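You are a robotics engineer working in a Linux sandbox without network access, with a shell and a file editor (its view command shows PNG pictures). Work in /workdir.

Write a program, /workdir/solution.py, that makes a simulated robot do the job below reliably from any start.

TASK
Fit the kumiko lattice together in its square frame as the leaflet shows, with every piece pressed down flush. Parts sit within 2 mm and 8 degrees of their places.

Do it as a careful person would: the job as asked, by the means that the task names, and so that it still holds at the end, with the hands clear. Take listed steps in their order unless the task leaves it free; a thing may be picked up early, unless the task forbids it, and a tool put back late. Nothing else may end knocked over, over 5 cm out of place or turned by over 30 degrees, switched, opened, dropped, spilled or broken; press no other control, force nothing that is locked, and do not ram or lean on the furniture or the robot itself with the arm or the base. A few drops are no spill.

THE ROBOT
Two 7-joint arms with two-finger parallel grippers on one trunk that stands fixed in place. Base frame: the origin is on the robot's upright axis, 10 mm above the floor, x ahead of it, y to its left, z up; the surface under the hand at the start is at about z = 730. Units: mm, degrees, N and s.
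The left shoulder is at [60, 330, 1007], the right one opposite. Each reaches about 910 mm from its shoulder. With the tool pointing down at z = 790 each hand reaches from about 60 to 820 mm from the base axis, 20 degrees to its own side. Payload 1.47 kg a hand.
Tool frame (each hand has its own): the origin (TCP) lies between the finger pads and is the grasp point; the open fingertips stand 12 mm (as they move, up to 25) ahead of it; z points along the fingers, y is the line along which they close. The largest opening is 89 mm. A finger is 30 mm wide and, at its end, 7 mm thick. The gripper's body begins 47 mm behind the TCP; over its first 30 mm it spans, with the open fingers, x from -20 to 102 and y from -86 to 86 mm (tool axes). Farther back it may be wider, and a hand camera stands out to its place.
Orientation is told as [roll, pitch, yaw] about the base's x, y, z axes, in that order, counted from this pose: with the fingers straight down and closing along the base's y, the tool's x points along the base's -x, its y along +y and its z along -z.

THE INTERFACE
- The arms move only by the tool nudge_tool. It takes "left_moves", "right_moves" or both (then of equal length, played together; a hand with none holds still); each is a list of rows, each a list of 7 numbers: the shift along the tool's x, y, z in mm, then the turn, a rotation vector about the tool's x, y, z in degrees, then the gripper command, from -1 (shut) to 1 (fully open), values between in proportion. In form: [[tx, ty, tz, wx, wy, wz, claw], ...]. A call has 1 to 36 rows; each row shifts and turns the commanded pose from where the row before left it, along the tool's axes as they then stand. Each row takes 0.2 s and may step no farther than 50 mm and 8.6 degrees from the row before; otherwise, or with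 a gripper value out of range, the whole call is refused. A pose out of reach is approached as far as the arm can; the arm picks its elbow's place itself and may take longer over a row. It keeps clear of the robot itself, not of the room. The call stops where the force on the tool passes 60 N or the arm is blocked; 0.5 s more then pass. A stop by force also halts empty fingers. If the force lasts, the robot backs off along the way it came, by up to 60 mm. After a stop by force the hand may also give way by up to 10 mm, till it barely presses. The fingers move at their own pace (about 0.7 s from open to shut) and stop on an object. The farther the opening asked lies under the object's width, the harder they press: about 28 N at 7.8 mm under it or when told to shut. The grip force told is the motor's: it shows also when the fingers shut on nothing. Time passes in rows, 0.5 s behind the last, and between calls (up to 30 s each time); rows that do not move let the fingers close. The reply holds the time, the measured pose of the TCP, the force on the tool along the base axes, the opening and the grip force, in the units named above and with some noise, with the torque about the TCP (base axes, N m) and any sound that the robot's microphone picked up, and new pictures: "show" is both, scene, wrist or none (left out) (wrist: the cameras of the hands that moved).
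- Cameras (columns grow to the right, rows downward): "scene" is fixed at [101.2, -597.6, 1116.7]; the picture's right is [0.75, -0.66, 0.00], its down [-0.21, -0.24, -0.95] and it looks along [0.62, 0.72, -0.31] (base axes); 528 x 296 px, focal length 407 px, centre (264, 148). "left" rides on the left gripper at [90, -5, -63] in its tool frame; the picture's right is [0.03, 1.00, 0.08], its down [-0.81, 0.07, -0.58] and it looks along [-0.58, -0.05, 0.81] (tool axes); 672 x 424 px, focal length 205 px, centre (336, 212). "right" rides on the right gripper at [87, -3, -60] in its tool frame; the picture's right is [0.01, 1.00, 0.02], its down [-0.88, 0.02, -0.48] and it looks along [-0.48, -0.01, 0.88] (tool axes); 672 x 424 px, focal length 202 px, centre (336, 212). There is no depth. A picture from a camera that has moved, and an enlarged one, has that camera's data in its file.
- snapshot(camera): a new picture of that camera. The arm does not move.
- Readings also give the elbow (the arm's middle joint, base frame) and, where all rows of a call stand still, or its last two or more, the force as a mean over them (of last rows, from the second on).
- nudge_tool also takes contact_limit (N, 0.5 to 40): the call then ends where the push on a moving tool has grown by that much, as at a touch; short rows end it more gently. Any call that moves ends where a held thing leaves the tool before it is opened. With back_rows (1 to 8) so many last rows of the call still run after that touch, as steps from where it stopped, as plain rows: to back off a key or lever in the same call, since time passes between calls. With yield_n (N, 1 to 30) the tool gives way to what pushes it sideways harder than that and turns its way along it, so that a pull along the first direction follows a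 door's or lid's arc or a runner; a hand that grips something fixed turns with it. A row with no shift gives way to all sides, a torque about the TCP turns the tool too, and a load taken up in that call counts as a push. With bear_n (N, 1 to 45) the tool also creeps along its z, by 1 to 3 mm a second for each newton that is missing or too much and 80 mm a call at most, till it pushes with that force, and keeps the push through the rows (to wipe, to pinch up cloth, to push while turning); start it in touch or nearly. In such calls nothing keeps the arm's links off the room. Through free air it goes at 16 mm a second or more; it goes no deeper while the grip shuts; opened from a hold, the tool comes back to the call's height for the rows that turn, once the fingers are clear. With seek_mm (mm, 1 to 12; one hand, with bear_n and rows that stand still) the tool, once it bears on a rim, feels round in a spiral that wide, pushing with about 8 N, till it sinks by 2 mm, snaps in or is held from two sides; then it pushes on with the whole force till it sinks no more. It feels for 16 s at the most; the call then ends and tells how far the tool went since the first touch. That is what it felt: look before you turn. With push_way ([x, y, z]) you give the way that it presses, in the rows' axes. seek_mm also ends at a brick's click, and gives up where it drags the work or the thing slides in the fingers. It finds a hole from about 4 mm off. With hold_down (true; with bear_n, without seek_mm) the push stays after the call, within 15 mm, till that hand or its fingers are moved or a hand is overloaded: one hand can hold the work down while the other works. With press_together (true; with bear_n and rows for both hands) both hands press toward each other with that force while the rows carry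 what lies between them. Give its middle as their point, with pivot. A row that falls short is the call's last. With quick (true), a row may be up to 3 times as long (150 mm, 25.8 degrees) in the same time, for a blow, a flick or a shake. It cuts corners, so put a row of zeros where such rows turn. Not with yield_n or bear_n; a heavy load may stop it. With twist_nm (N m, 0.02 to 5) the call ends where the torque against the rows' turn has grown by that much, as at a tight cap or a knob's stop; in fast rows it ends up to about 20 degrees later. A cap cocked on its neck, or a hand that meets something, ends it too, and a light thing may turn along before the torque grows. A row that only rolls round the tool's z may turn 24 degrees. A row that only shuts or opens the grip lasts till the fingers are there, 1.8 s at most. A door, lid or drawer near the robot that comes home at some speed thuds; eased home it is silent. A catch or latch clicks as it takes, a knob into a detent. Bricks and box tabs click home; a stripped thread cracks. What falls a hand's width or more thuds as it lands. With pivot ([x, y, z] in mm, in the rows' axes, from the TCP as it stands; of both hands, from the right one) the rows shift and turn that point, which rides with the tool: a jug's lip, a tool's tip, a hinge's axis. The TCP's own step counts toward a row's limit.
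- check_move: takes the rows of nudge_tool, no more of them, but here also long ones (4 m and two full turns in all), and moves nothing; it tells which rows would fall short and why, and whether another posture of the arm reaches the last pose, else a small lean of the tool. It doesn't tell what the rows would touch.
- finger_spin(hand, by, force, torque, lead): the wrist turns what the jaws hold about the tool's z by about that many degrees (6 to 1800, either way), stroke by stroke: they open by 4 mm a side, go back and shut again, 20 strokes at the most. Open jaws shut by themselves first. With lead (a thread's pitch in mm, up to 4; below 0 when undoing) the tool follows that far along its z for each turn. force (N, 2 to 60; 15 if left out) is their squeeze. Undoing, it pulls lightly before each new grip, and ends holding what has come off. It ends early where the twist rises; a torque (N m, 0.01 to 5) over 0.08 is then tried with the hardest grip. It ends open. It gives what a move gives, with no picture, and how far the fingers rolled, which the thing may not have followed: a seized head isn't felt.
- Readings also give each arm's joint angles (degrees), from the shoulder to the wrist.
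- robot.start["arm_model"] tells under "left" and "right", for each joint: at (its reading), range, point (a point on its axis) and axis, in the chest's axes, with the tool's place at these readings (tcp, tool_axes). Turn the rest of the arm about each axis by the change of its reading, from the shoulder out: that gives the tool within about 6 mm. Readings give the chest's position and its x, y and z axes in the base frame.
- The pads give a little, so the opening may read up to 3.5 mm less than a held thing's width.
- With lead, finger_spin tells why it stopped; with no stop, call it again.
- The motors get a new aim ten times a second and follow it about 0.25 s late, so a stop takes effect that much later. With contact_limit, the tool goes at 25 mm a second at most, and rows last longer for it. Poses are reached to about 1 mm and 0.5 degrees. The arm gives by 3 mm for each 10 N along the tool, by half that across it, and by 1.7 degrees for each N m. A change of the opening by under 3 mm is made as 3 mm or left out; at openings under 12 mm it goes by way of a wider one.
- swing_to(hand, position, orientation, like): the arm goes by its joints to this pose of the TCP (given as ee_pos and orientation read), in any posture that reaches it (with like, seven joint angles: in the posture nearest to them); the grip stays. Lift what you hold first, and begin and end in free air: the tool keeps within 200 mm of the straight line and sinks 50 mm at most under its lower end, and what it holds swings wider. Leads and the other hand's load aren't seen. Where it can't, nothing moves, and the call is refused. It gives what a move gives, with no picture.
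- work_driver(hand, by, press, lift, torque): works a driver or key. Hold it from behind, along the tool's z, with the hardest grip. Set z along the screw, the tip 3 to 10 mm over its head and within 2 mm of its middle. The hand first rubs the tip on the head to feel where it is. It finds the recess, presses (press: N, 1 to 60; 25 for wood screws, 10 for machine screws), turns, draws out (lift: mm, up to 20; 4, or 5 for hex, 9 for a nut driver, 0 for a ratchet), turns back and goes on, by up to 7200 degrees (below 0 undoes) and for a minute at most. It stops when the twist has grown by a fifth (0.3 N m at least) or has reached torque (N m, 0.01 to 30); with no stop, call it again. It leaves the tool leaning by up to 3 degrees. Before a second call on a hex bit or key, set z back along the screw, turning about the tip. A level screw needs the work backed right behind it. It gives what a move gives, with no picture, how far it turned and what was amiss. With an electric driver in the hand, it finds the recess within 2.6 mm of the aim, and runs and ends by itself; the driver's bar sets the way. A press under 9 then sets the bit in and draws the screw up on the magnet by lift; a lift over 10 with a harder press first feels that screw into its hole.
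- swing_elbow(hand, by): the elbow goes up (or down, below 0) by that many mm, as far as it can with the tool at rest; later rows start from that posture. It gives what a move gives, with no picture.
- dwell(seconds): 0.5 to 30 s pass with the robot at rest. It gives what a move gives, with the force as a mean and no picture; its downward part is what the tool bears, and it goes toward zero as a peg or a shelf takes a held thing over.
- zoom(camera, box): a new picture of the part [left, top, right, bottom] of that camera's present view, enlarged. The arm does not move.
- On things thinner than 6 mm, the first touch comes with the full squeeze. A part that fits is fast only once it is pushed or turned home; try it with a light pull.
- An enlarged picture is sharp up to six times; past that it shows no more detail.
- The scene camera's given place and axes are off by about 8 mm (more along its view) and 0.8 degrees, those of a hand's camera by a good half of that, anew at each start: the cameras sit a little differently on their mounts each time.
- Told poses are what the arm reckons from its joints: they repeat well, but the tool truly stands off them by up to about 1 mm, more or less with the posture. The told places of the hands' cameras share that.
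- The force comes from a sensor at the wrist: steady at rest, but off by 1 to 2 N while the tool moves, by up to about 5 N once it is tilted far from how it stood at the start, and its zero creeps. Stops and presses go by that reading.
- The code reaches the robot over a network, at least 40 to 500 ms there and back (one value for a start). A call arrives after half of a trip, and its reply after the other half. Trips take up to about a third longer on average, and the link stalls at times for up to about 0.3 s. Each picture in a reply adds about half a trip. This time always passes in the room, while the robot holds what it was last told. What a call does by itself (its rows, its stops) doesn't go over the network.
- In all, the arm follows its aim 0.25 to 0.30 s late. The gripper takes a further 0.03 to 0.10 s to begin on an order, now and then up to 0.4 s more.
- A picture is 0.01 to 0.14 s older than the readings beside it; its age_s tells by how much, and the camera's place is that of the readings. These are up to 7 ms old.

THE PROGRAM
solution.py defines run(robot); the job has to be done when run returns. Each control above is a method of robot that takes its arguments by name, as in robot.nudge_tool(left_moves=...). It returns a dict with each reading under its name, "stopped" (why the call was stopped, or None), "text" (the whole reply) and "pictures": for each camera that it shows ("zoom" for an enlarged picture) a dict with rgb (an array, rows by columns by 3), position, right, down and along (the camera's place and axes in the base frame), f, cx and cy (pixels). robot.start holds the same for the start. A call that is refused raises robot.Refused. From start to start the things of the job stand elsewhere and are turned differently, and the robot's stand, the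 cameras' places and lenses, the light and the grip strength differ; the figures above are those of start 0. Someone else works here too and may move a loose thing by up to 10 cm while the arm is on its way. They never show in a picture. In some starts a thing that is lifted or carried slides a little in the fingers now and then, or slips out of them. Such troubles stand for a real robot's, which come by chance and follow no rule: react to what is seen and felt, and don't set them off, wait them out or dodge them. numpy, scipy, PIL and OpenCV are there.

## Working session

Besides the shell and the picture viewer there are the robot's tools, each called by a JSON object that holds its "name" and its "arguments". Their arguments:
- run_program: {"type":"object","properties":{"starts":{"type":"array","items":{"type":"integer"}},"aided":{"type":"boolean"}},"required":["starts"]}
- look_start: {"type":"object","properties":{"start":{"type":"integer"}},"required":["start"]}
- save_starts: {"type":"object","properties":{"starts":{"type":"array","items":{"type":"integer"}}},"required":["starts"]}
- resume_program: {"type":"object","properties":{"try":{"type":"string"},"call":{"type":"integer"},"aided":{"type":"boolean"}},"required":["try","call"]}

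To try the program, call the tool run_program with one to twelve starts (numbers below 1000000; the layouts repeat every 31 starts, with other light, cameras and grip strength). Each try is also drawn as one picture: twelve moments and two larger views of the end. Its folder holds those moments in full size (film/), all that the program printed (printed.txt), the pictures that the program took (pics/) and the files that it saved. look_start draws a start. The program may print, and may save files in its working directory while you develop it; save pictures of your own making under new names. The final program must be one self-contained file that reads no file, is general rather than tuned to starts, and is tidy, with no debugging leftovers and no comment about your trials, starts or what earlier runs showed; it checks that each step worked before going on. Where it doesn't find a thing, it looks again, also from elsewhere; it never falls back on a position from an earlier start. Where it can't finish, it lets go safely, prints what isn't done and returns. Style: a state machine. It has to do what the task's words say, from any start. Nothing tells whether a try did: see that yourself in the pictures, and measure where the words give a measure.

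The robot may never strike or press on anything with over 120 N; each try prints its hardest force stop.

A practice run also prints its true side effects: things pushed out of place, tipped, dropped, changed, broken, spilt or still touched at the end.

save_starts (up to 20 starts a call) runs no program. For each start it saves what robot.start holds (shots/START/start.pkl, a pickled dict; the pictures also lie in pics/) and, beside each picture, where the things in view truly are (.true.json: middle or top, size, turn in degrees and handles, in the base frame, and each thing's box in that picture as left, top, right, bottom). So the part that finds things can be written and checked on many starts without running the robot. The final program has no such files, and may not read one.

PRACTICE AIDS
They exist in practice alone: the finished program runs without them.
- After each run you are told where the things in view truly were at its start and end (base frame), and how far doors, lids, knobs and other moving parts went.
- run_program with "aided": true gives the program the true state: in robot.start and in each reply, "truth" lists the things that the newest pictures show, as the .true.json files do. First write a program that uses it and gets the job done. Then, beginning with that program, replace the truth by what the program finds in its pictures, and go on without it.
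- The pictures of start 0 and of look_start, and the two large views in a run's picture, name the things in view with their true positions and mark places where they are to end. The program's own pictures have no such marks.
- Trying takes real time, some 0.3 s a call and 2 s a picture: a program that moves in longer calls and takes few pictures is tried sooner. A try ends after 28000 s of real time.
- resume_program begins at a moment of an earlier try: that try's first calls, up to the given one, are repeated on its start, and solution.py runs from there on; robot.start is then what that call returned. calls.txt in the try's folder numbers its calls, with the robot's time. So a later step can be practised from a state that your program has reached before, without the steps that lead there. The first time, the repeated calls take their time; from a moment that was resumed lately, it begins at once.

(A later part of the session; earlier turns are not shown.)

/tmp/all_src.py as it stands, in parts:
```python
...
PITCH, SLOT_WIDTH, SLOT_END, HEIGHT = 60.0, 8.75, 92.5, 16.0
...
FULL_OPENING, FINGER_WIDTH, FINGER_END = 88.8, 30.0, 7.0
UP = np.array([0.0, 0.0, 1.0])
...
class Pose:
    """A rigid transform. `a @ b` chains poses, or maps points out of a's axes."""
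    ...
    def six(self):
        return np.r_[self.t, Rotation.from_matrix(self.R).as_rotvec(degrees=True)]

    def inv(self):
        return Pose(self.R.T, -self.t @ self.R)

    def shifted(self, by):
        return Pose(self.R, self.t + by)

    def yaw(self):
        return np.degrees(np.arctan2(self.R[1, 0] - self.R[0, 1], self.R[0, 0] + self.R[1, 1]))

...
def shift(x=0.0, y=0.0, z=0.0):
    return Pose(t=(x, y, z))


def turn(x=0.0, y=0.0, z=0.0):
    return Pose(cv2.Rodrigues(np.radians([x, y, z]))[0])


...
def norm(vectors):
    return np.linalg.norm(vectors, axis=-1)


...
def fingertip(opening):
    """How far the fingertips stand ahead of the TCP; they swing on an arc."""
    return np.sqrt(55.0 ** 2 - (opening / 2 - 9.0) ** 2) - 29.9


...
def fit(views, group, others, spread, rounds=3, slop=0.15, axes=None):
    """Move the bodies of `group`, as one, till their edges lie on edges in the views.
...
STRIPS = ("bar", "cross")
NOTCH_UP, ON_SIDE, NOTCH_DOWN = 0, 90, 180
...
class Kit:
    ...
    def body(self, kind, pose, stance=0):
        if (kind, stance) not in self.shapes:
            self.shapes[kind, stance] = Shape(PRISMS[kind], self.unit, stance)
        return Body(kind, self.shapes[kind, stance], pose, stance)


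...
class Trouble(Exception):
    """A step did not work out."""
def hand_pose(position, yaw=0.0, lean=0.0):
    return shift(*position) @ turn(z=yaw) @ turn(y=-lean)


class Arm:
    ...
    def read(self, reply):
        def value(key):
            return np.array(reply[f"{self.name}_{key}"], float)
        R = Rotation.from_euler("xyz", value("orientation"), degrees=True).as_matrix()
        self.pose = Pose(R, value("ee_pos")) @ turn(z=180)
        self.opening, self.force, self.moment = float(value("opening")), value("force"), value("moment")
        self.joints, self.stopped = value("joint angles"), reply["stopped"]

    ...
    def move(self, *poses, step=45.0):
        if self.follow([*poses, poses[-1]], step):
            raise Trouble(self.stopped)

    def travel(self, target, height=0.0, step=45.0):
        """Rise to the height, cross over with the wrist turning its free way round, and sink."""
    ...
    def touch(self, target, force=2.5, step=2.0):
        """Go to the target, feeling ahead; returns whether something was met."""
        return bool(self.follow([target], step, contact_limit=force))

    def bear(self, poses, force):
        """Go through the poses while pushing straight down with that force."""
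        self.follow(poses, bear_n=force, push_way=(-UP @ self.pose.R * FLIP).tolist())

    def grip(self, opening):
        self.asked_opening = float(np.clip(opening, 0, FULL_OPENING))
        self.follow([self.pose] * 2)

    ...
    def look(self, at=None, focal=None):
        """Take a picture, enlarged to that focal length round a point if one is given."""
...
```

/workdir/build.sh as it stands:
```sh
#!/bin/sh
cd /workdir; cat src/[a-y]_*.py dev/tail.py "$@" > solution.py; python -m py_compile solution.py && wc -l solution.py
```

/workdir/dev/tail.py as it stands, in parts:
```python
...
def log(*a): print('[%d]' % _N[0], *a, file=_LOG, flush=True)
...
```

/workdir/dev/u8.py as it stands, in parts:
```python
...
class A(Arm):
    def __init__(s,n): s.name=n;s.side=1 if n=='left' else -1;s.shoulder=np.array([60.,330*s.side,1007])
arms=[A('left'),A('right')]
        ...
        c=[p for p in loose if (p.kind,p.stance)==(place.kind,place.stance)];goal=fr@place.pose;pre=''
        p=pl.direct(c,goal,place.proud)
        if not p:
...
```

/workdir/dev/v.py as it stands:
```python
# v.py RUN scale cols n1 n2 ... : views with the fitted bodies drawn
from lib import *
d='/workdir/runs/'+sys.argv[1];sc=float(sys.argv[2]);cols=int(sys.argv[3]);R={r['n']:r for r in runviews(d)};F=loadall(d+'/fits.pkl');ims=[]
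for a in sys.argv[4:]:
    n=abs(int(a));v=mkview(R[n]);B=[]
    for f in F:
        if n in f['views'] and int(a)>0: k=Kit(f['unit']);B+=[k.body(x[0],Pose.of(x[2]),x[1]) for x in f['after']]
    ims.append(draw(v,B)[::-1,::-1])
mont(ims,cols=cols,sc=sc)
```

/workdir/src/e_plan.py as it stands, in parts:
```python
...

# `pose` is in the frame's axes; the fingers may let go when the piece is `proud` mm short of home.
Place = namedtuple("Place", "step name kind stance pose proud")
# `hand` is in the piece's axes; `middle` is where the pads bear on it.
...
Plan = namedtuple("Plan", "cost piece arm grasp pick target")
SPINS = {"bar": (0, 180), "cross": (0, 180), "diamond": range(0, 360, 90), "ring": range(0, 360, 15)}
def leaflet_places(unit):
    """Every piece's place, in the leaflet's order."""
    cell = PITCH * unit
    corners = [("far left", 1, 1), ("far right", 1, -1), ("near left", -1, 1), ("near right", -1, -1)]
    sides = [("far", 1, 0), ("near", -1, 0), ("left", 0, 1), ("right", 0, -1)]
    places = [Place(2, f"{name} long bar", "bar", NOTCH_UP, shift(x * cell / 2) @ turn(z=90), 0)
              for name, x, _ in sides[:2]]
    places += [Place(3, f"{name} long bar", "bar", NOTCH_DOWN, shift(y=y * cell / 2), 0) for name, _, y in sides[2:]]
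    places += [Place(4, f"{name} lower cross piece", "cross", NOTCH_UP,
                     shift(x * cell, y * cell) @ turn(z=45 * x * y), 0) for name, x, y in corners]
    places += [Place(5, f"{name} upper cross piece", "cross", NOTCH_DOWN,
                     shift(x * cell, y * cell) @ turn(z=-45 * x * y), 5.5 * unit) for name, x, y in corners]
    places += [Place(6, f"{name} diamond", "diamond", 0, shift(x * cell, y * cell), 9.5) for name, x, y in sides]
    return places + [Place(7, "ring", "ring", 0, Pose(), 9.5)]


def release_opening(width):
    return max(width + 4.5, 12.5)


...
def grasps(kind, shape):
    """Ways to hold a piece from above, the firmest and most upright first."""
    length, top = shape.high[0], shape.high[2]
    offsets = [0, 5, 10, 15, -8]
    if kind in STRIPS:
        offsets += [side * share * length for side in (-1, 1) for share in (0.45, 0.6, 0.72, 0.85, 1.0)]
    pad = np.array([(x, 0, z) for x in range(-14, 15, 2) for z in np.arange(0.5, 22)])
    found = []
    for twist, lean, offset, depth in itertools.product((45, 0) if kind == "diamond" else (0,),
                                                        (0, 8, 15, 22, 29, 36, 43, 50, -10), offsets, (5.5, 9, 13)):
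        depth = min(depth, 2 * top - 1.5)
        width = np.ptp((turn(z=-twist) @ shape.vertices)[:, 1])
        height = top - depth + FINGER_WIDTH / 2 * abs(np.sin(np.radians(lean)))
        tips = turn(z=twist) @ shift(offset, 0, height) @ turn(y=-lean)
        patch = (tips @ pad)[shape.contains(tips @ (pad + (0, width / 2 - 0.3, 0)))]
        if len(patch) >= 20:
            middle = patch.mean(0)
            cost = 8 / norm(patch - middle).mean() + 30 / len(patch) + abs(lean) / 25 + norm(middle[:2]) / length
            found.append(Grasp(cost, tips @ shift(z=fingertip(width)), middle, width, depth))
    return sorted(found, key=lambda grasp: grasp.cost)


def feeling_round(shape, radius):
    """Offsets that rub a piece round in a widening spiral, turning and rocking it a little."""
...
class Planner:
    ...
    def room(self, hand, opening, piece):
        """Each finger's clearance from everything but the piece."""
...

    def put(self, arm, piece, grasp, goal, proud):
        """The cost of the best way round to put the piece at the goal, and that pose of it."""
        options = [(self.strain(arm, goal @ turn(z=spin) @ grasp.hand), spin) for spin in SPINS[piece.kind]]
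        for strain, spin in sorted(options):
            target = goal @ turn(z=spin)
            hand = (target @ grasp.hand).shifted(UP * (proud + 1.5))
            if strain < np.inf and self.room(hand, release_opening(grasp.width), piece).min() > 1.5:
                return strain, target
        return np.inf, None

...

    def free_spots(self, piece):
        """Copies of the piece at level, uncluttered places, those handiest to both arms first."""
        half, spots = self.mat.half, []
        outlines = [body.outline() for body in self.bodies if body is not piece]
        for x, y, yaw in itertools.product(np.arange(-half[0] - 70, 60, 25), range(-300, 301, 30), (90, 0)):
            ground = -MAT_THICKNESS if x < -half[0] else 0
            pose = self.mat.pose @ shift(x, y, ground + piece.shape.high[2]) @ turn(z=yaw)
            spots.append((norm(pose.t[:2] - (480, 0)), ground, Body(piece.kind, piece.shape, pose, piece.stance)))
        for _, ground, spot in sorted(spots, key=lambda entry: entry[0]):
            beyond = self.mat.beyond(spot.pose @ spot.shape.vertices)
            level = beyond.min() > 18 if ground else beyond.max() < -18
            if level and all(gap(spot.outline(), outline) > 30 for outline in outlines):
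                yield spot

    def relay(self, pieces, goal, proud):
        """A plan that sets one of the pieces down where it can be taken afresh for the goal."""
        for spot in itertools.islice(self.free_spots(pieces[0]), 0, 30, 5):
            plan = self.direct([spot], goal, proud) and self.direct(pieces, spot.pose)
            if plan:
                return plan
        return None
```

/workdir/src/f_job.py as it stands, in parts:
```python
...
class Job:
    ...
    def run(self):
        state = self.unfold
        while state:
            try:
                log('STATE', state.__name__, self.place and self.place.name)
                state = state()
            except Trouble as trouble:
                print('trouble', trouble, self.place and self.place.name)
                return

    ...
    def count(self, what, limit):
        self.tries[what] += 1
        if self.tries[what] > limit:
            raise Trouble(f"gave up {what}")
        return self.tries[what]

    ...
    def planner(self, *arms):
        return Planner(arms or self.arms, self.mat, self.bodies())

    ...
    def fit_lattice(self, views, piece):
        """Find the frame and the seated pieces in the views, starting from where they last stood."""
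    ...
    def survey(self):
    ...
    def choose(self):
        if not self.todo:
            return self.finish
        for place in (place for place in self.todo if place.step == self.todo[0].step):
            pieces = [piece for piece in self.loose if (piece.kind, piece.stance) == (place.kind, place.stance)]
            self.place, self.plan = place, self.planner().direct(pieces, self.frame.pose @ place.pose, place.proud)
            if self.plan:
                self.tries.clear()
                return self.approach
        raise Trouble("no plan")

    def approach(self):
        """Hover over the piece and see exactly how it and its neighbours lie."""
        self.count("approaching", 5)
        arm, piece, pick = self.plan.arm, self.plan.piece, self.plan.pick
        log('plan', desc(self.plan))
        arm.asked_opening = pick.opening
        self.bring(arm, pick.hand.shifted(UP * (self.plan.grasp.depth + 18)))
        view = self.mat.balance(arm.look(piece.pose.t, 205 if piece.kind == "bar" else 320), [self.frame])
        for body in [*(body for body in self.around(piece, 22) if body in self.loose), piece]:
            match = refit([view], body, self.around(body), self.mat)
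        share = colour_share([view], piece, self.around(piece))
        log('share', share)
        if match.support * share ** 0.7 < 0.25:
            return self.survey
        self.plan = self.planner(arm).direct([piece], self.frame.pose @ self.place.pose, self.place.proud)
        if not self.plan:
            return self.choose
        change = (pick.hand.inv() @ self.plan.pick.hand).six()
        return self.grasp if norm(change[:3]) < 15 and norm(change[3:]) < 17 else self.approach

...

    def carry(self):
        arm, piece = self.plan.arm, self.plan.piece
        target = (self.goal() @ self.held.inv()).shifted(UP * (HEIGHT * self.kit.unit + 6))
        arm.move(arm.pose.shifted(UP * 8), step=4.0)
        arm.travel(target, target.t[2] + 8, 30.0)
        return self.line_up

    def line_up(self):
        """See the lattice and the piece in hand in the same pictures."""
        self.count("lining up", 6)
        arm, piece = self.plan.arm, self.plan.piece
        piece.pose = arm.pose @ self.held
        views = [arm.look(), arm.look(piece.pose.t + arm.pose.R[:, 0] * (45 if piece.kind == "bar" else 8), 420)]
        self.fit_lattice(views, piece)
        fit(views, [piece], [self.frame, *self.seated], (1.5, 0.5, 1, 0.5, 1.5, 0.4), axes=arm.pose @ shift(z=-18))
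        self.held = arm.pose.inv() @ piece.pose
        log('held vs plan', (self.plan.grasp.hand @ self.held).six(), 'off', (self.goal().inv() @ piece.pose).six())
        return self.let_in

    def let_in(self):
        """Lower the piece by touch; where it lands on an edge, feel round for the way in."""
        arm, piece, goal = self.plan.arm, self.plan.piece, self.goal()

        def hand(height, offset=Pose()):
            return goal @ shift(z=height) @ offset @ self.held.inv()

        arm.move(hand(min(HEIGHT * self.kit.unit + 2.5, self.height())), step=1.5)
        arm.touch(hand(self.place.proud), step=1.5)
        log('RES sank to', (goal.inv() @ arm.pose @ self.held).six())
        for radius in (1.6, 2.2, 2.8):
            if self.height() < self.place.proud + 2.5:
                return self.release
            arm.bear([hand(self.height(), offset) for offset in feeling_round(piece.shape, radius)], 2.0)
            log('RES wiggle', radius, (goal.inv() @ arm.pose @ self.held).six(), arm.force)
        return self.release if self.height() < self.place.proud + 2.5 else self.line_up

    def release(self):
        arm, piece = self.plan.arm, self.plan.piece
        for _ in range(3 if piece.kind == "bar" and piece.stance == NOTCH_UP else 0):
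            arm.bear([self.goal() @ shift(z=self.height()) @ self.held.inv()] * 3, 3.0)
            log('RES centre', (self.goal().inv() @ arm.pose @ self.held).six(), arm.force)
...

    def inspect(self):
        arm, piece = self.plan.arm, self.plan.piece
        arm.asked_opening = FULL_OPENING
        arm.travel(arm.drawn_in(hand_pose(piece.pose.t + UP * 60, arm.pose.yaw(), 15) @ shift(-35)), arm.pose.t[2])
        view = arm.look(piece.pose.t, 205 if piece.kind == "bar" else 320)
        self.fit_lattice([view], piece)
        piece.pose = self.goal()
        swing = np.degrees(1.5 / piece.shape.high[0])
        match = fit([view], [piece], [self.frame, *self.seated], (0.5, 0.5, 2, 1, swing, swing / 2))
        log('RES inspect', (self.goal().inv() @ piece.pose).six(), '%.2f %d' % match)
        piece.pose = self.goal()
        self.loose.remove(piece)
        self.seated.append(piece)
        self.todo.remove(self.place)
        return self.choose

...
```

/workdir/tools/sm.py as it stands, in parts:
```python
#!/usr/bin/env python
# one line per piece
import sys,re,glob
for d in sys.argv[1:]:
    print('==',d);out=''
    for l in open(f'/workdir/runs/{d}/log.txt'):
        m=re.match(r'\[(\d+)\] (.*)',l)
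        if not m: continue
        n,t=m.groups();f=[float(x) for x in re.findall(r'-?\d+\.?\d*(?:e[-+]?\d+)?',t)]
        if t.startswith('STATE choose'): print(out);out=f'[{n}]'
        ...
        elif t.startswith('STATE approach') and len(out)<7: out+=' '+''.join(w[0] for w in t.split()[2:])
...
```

```bash
cd /workdir
python - <<'E'
p='/workdir/src/e_plan.py';s=open(p).read()
s=s.replace('''# `pose` is in the frame's axes; the fingers may let go when the piece is `proud` mm short of home.
Place = namedtuple("Place", "step name kind stance pose proud")''','''# `pose` is in the frame's axes.
Place = namedtuple("Place", "step name kind stance pose")''')
a=s.index('    places = [Place(2');b=s.index('def release_opening')
s=s[:a]+'''    places = [Place(2, f"{name} long bar", "bar", NOTCH_UP, shift(x * cell / 2) @ turn(z=90)) for name, x, _ in sides[:2]]
    places += [Place(3, f"{name} long bar", "bar", NOTCH_DOWN, shift(y=y * cell / 2)) for name, _, y in sides[2:]]
    for step, layer, stance, angle in ((4, "lower", NOTCH_UP, 45), (5, "upper", NOTCH_DOWN, -45)):
        places += [Place(step, f"{name} {layer} cross piece", "cross", stance,
                         shift(x * cell, y * cell) @ turn(z=angle * x * y)) for name, x, y in corners]
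    places += [Place(6, f"{name} diamond", "diamond", 0, shift(x * cell, y * cell)) for name, x, y in sides]
    return places + [Place(7, "ring", "ring", 0, Pose())]


'''+s[b:]
s=s.replace('''offsets, (5.5, 9, 13)):
        depth = min(depth, 2 * top - 1.5)
''','''offsets, depths):
''').replace('''    found = []
    for twist''','''    depths, found = (5.5, 9, 2 * top - 5.5, 2 * top - 2.5) if top > 7 else (2 * top - 1.5,), []
    for twist''')
s=s.replace('''            cost = 8 / norm(patch - middle).mean() + 30 / len(patch) + abs(lean) / 25 + norm(middle[:2]) / length
''','''            cost = 60 / len(patch) + (2 * top - depth) / 5 + abs(lean) / 25 + norm(middle[:2]) / length
''')
a=s.index('    def put(');b=s.index('    def free_spots')
s=s[:a]+'''    def release_height(self, piece, hand, width):
        """How far above that pose the hand must stop for its fingers to open; None if the piece would not be in."""
        for height in np.linspace(0, max(0, 2 * piece.shape.high[2] - 5.3), 5):
            if self.room(hand.shifted(UP * (height + 1.5)), release_opening(width), piece).min() > 1.5:
                return height
        return None

    def put(self, arm, piece, grasp, goal):
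        """The cost of the best way round to put the piece at the goal, and that pose of it."""
        options = [(self.strain(arm, goal @ turn(z=spin) @ grasp.hand), spin) for spin in SPINS[piece.kind]]
        for strain, spin in sorted(options)[:2]:
            target = goal @ turn(z=spin)
            height = self.release_height(piece, target @ grasp.hand, grasp.width) if strain < np.inf else None
            if height is not None:
                return strain + height / (4 if piece.kind == "bar" else 12), target
        return np.inf, None

    def pressing(self, arm, point, opening):
        """The most upright pose, turned as little as may be, that sets the fingertips on the point."""
        for lean, twist in itertools.product(range(0, 61, 6), (0, 45, -45, 90, -90)):
            hand = hand_pose(point, arm.pose.yaw() + twist, lean) @ shift(FINGER_WIDTH / 2 * (lean > 0), 0, fingertip(opening))
            if self.strain(arm, hand) < np.inf:
                return hand
        raise Trouble("a piece is out of reach for pressing")

    def direct(self, pieces, goal):
        """The best plan that takes one of these like pieces to the goal in one grasp, if any."""
        best, limit = None, np.inf
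        for grasp, arm in itertools.product(grasps(pieces[0].kind, pieces[0].shape), self.arms):
            if grasp.cost + 0.5 > limit:
                break
            strain, target = self.put(arm, pieces[0], grasp, goal)
            for piece in pieces:
                pick = self.pick(arm, piece, grasp) if grasp.cost + strain + 0.4 < limit else None
                if pick and grasp.cost + strain + pick.cost < limit:
                    limit = grasp.cost + strain + pick.cost
                    best = Plan(limit, piece, arm, grasp, pick, target)
        return best

'''+s[b:]
s=s.replace('def relay(self, pieces, goal, proud)','def relay(self, pieces, goal)').replace('goal, proud) and','goal) and')
open(p,'w').write(s)

p='/workdir/src/f_job.py';s=open(p).read()
s=s.replace(', place.proud)',')').replace('self.place.pose, self.place.proud)','self.place.pose)')
a=s.index('    def carry(');b=s.index('    def inspect(')
s=s[:a]+'''    def carry(self):
        arm, rim = self.plan.arm, HEIGHT * self.kit.unit
        hanging = arm.pose @ self.held
        if norm((hanging.t - self.goal().t)[:2]) < 4 and self.height() < rim - 4:
            self.plan = self.plan._replace(target=hanging)
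            return self.let_in
        target = self.goal() @ self.held.inv()
        arm.move(arm.pose.shifted(UP * 8), step=4.0)
        arm.travel(target.shifted(UP * (rim + 16)), target.t[2] + rim + 16, 30.0)
        arm.touch(target.shifted(UP * (rim + 5)), step=4.0)
        return self.line_up

    def line_up(self):
        """See the lattice and the piece in hand in the same pictures."""
        self.count("lining up", 5)
        arm, piece, lattice = self.plan.arm, self.plan.piece, [self.frame, *self.seated]
        piece.pose = arm.pose @ self.held
        views = [arm.look(), arm.look(piece.pose.t + arm.pose.R[:, 0] * (45 if piece.kind == "bar" else 8), 420)]
        if self.fit_lattice(views, piece).support < 0.35:
            raise Trouble("frame lost")
        slid, pads = self.kit.body(piece.kind, piece.pose, piece.stance), arm.pose @ shift(z=-18)
        firm = fit(views, [piece], lattice, (1.5, 0.5, 1, 0.5, 0.8, 0.4), axes=pads)
        if fit(views, [slid], lattice, (5, 0.5, 6, 0.5, 3, 0.4), axes=pads).support > firm.support + 0.05:
            piece.pose = slid.pose
        self.held = arm.pose.inv() @ piece.pose
        log('held vs plan', (self.plan.grasp.hand @ self.held).six(), 'off', (self.goal().inv() @ piece.pose).six())
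        return self.let_in

    def let_in(self):
        """Lower the piece by touch; where it lands on an edge, feel round for the way in."""
        arm, piece, goal, rim = self.plan.arm, self.plan.piece, self.goal(), HEIGHT * self.kit.unit

        def hand(height, offset=Pose()):
            return goal @ shift(z=height) @ offset @ self.held.inv()

        low = self.planner().release_height(piece, hand(0), self.plan.grasp.width)
        low = min(self.plan.grasp.depth, rim if low is None else low)
        enough = min(low + 3, rim - 3.2, max(3, self.height() - 2))
        if self.height() > rim + 3:
            arm.move(hand(rim + 2), step=1.5)
        arm.touch(hand(low), step=1.5)
        log('RES sank to', (goal.inv() @ arm.pose @ self.held).six(), low, enough)
        for radius in (1.6, 2.0, 2.5):
            if self.height() > enough:
                arm.bear([hand(self.height(), offset) for offset in feeling_round(piece.shape, radius)], 2.5)
                log('RES wiggle', radius, (goal.inv() @ arm.pose @ self.held).six(), arm.force)
        return self.line_up if self.height() > enough else self.release

    def release(self):
        arm, piece = self.plan.arm, self.plan.piece
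        for _ in range(2 if piece.kind == "bar" and piece.stance == NOTCH_UP else 0):
            arm.bear([self.goal() @ shift(z=self.height()) @ self.held.inv()] * 3, 3.0)
            log('RES centre', (self.goal().inv() @ arm.pose @ self.held).six(), arm.force)
        arm.grip(release_opening(self.plan.grasp.width))
        arm.load, piece.pose = np.zeros((0, 3)), self.goal()
        arm.move(arm.pose.shifted(UP * (self.plan.grasp.depth + 4)), step=6.0)
        return self.press

    def press(self):
        arm, piece = self.plan.arm, self.plan.piece
        opening = 0 if piece.kind in STRIPS else self.plan.grasp.width - 13
        arm.grip(opening)
        for share in (-0.55, 0.55) if self.place.step < 5 else (0,):
            target = self.planner().pressing(arm, piece.pose @ (piece.shape.high * (share, 0, 1)), opening)
            arm.travel(target.shifted(UP * 20), target.t[2] + 20)
            arm.touch(target.shifted(-UP), step=2.5)
            proud = arm.pose.t[2] - target.t[2]
            if proud < 5 or piece.kind not in STRIPS:
                arm.bear([arm.pose] * 6, 10.0)
                proud = arm.pose.t[2] - target.t[2]
            log('RES press %.1f' % proud, arm.force)
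            if proud > 5:
                piece.pose = piece.pose.shifted(UP * proud)
                self.plan = self.planner(arm).direct([piece], self.goal())
                if not self.plan:
                    raise Trouble("stuck")
                arm.move(target.shifted(UP * 25))
                return self.approach
        arm.move(target.shifted(UP * 15))
        return self.inspect

'''+s[b:]
s=s.replace('''                print('trouble', trouble, self.place and self.place.name)
''','''                print('trouble', str(trouble)[:70], self.place and self.place.name)
                log('TROUBLE', trouble)
                if self.plan:
                    self.plan.arm.look(); self.plan.arm.load = np.zeros((0, 3)); self.plan.arm.grip(88); self.survey()
''')
s=s.replace('''self.place, self.plan = place, self.planner().direct(''','''self.place, self.plan = place, pieces and self.planner().direct(''')
open(p,'w').write(s)
p='/workdir/dev/u8.py';s=open(p).read()
s=s.replace(',place.proud','').replace("s.name=n;","s.name=n;s.load=np.zeros((0,3));").replace("    loose=[","    for a in arms: a.obstacles=[mat.leaflet]\n    loose=[");open(p,'w').write(s)
E
./build.sh; cd dev; python u8.py 124 131
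```

```text
1246 solution.py
124 8s L l8 d16 m-1 c2.5 | L l0 d16 m5 c2.2 | L l0 d16 m0 c1.5 | L l0 d16 m-8 c1.7 | R l43 d16 m0 c3.9 | L l43 d16 m0 c6.0 | L l29 d16 m-2 c3.2 | R l0 d16 m0 c1.7 | L l22 d16 m-12 c3.9 | R l22 d16 m-12 c4.5 | R l22 d16 m-12 c3.5 | L l22 d16 m-12 c4.5 | L l22 d16 m2 c3.7 | L l0 d13 m0 c3.1 | L l0 d13 m0 c3.6 | L l22 d16 m2 c3.7 | R l29 d16 m0 c4.6
131 10s L l0 d16 m-79 c2.8 | L l0 d5 m0 r20 c8.6 | L l0 d16 m0 c1.9 | L l0 d16 m-8 c1.5 | R l43 d16 m-7 c4.3 | L l29 d16 m-2 c4.4 | L l29 d16 m-2 r10 c5.6 | R l8 d16 m-2 c2.0 | L l22 d16 m-12 c3.7 | R l22 d16 m-12 c4.3 | L l0 d13 m0 c4.2 | R l0 d13 m30 c4.4 | L l22 d16 m2 c3.6 | L l0 d13 m0 c3.1 | L l22 d16 m2 c3.8 | R l22 d16 m2 c3.7 | L l0 d13 m0 c3.7
```

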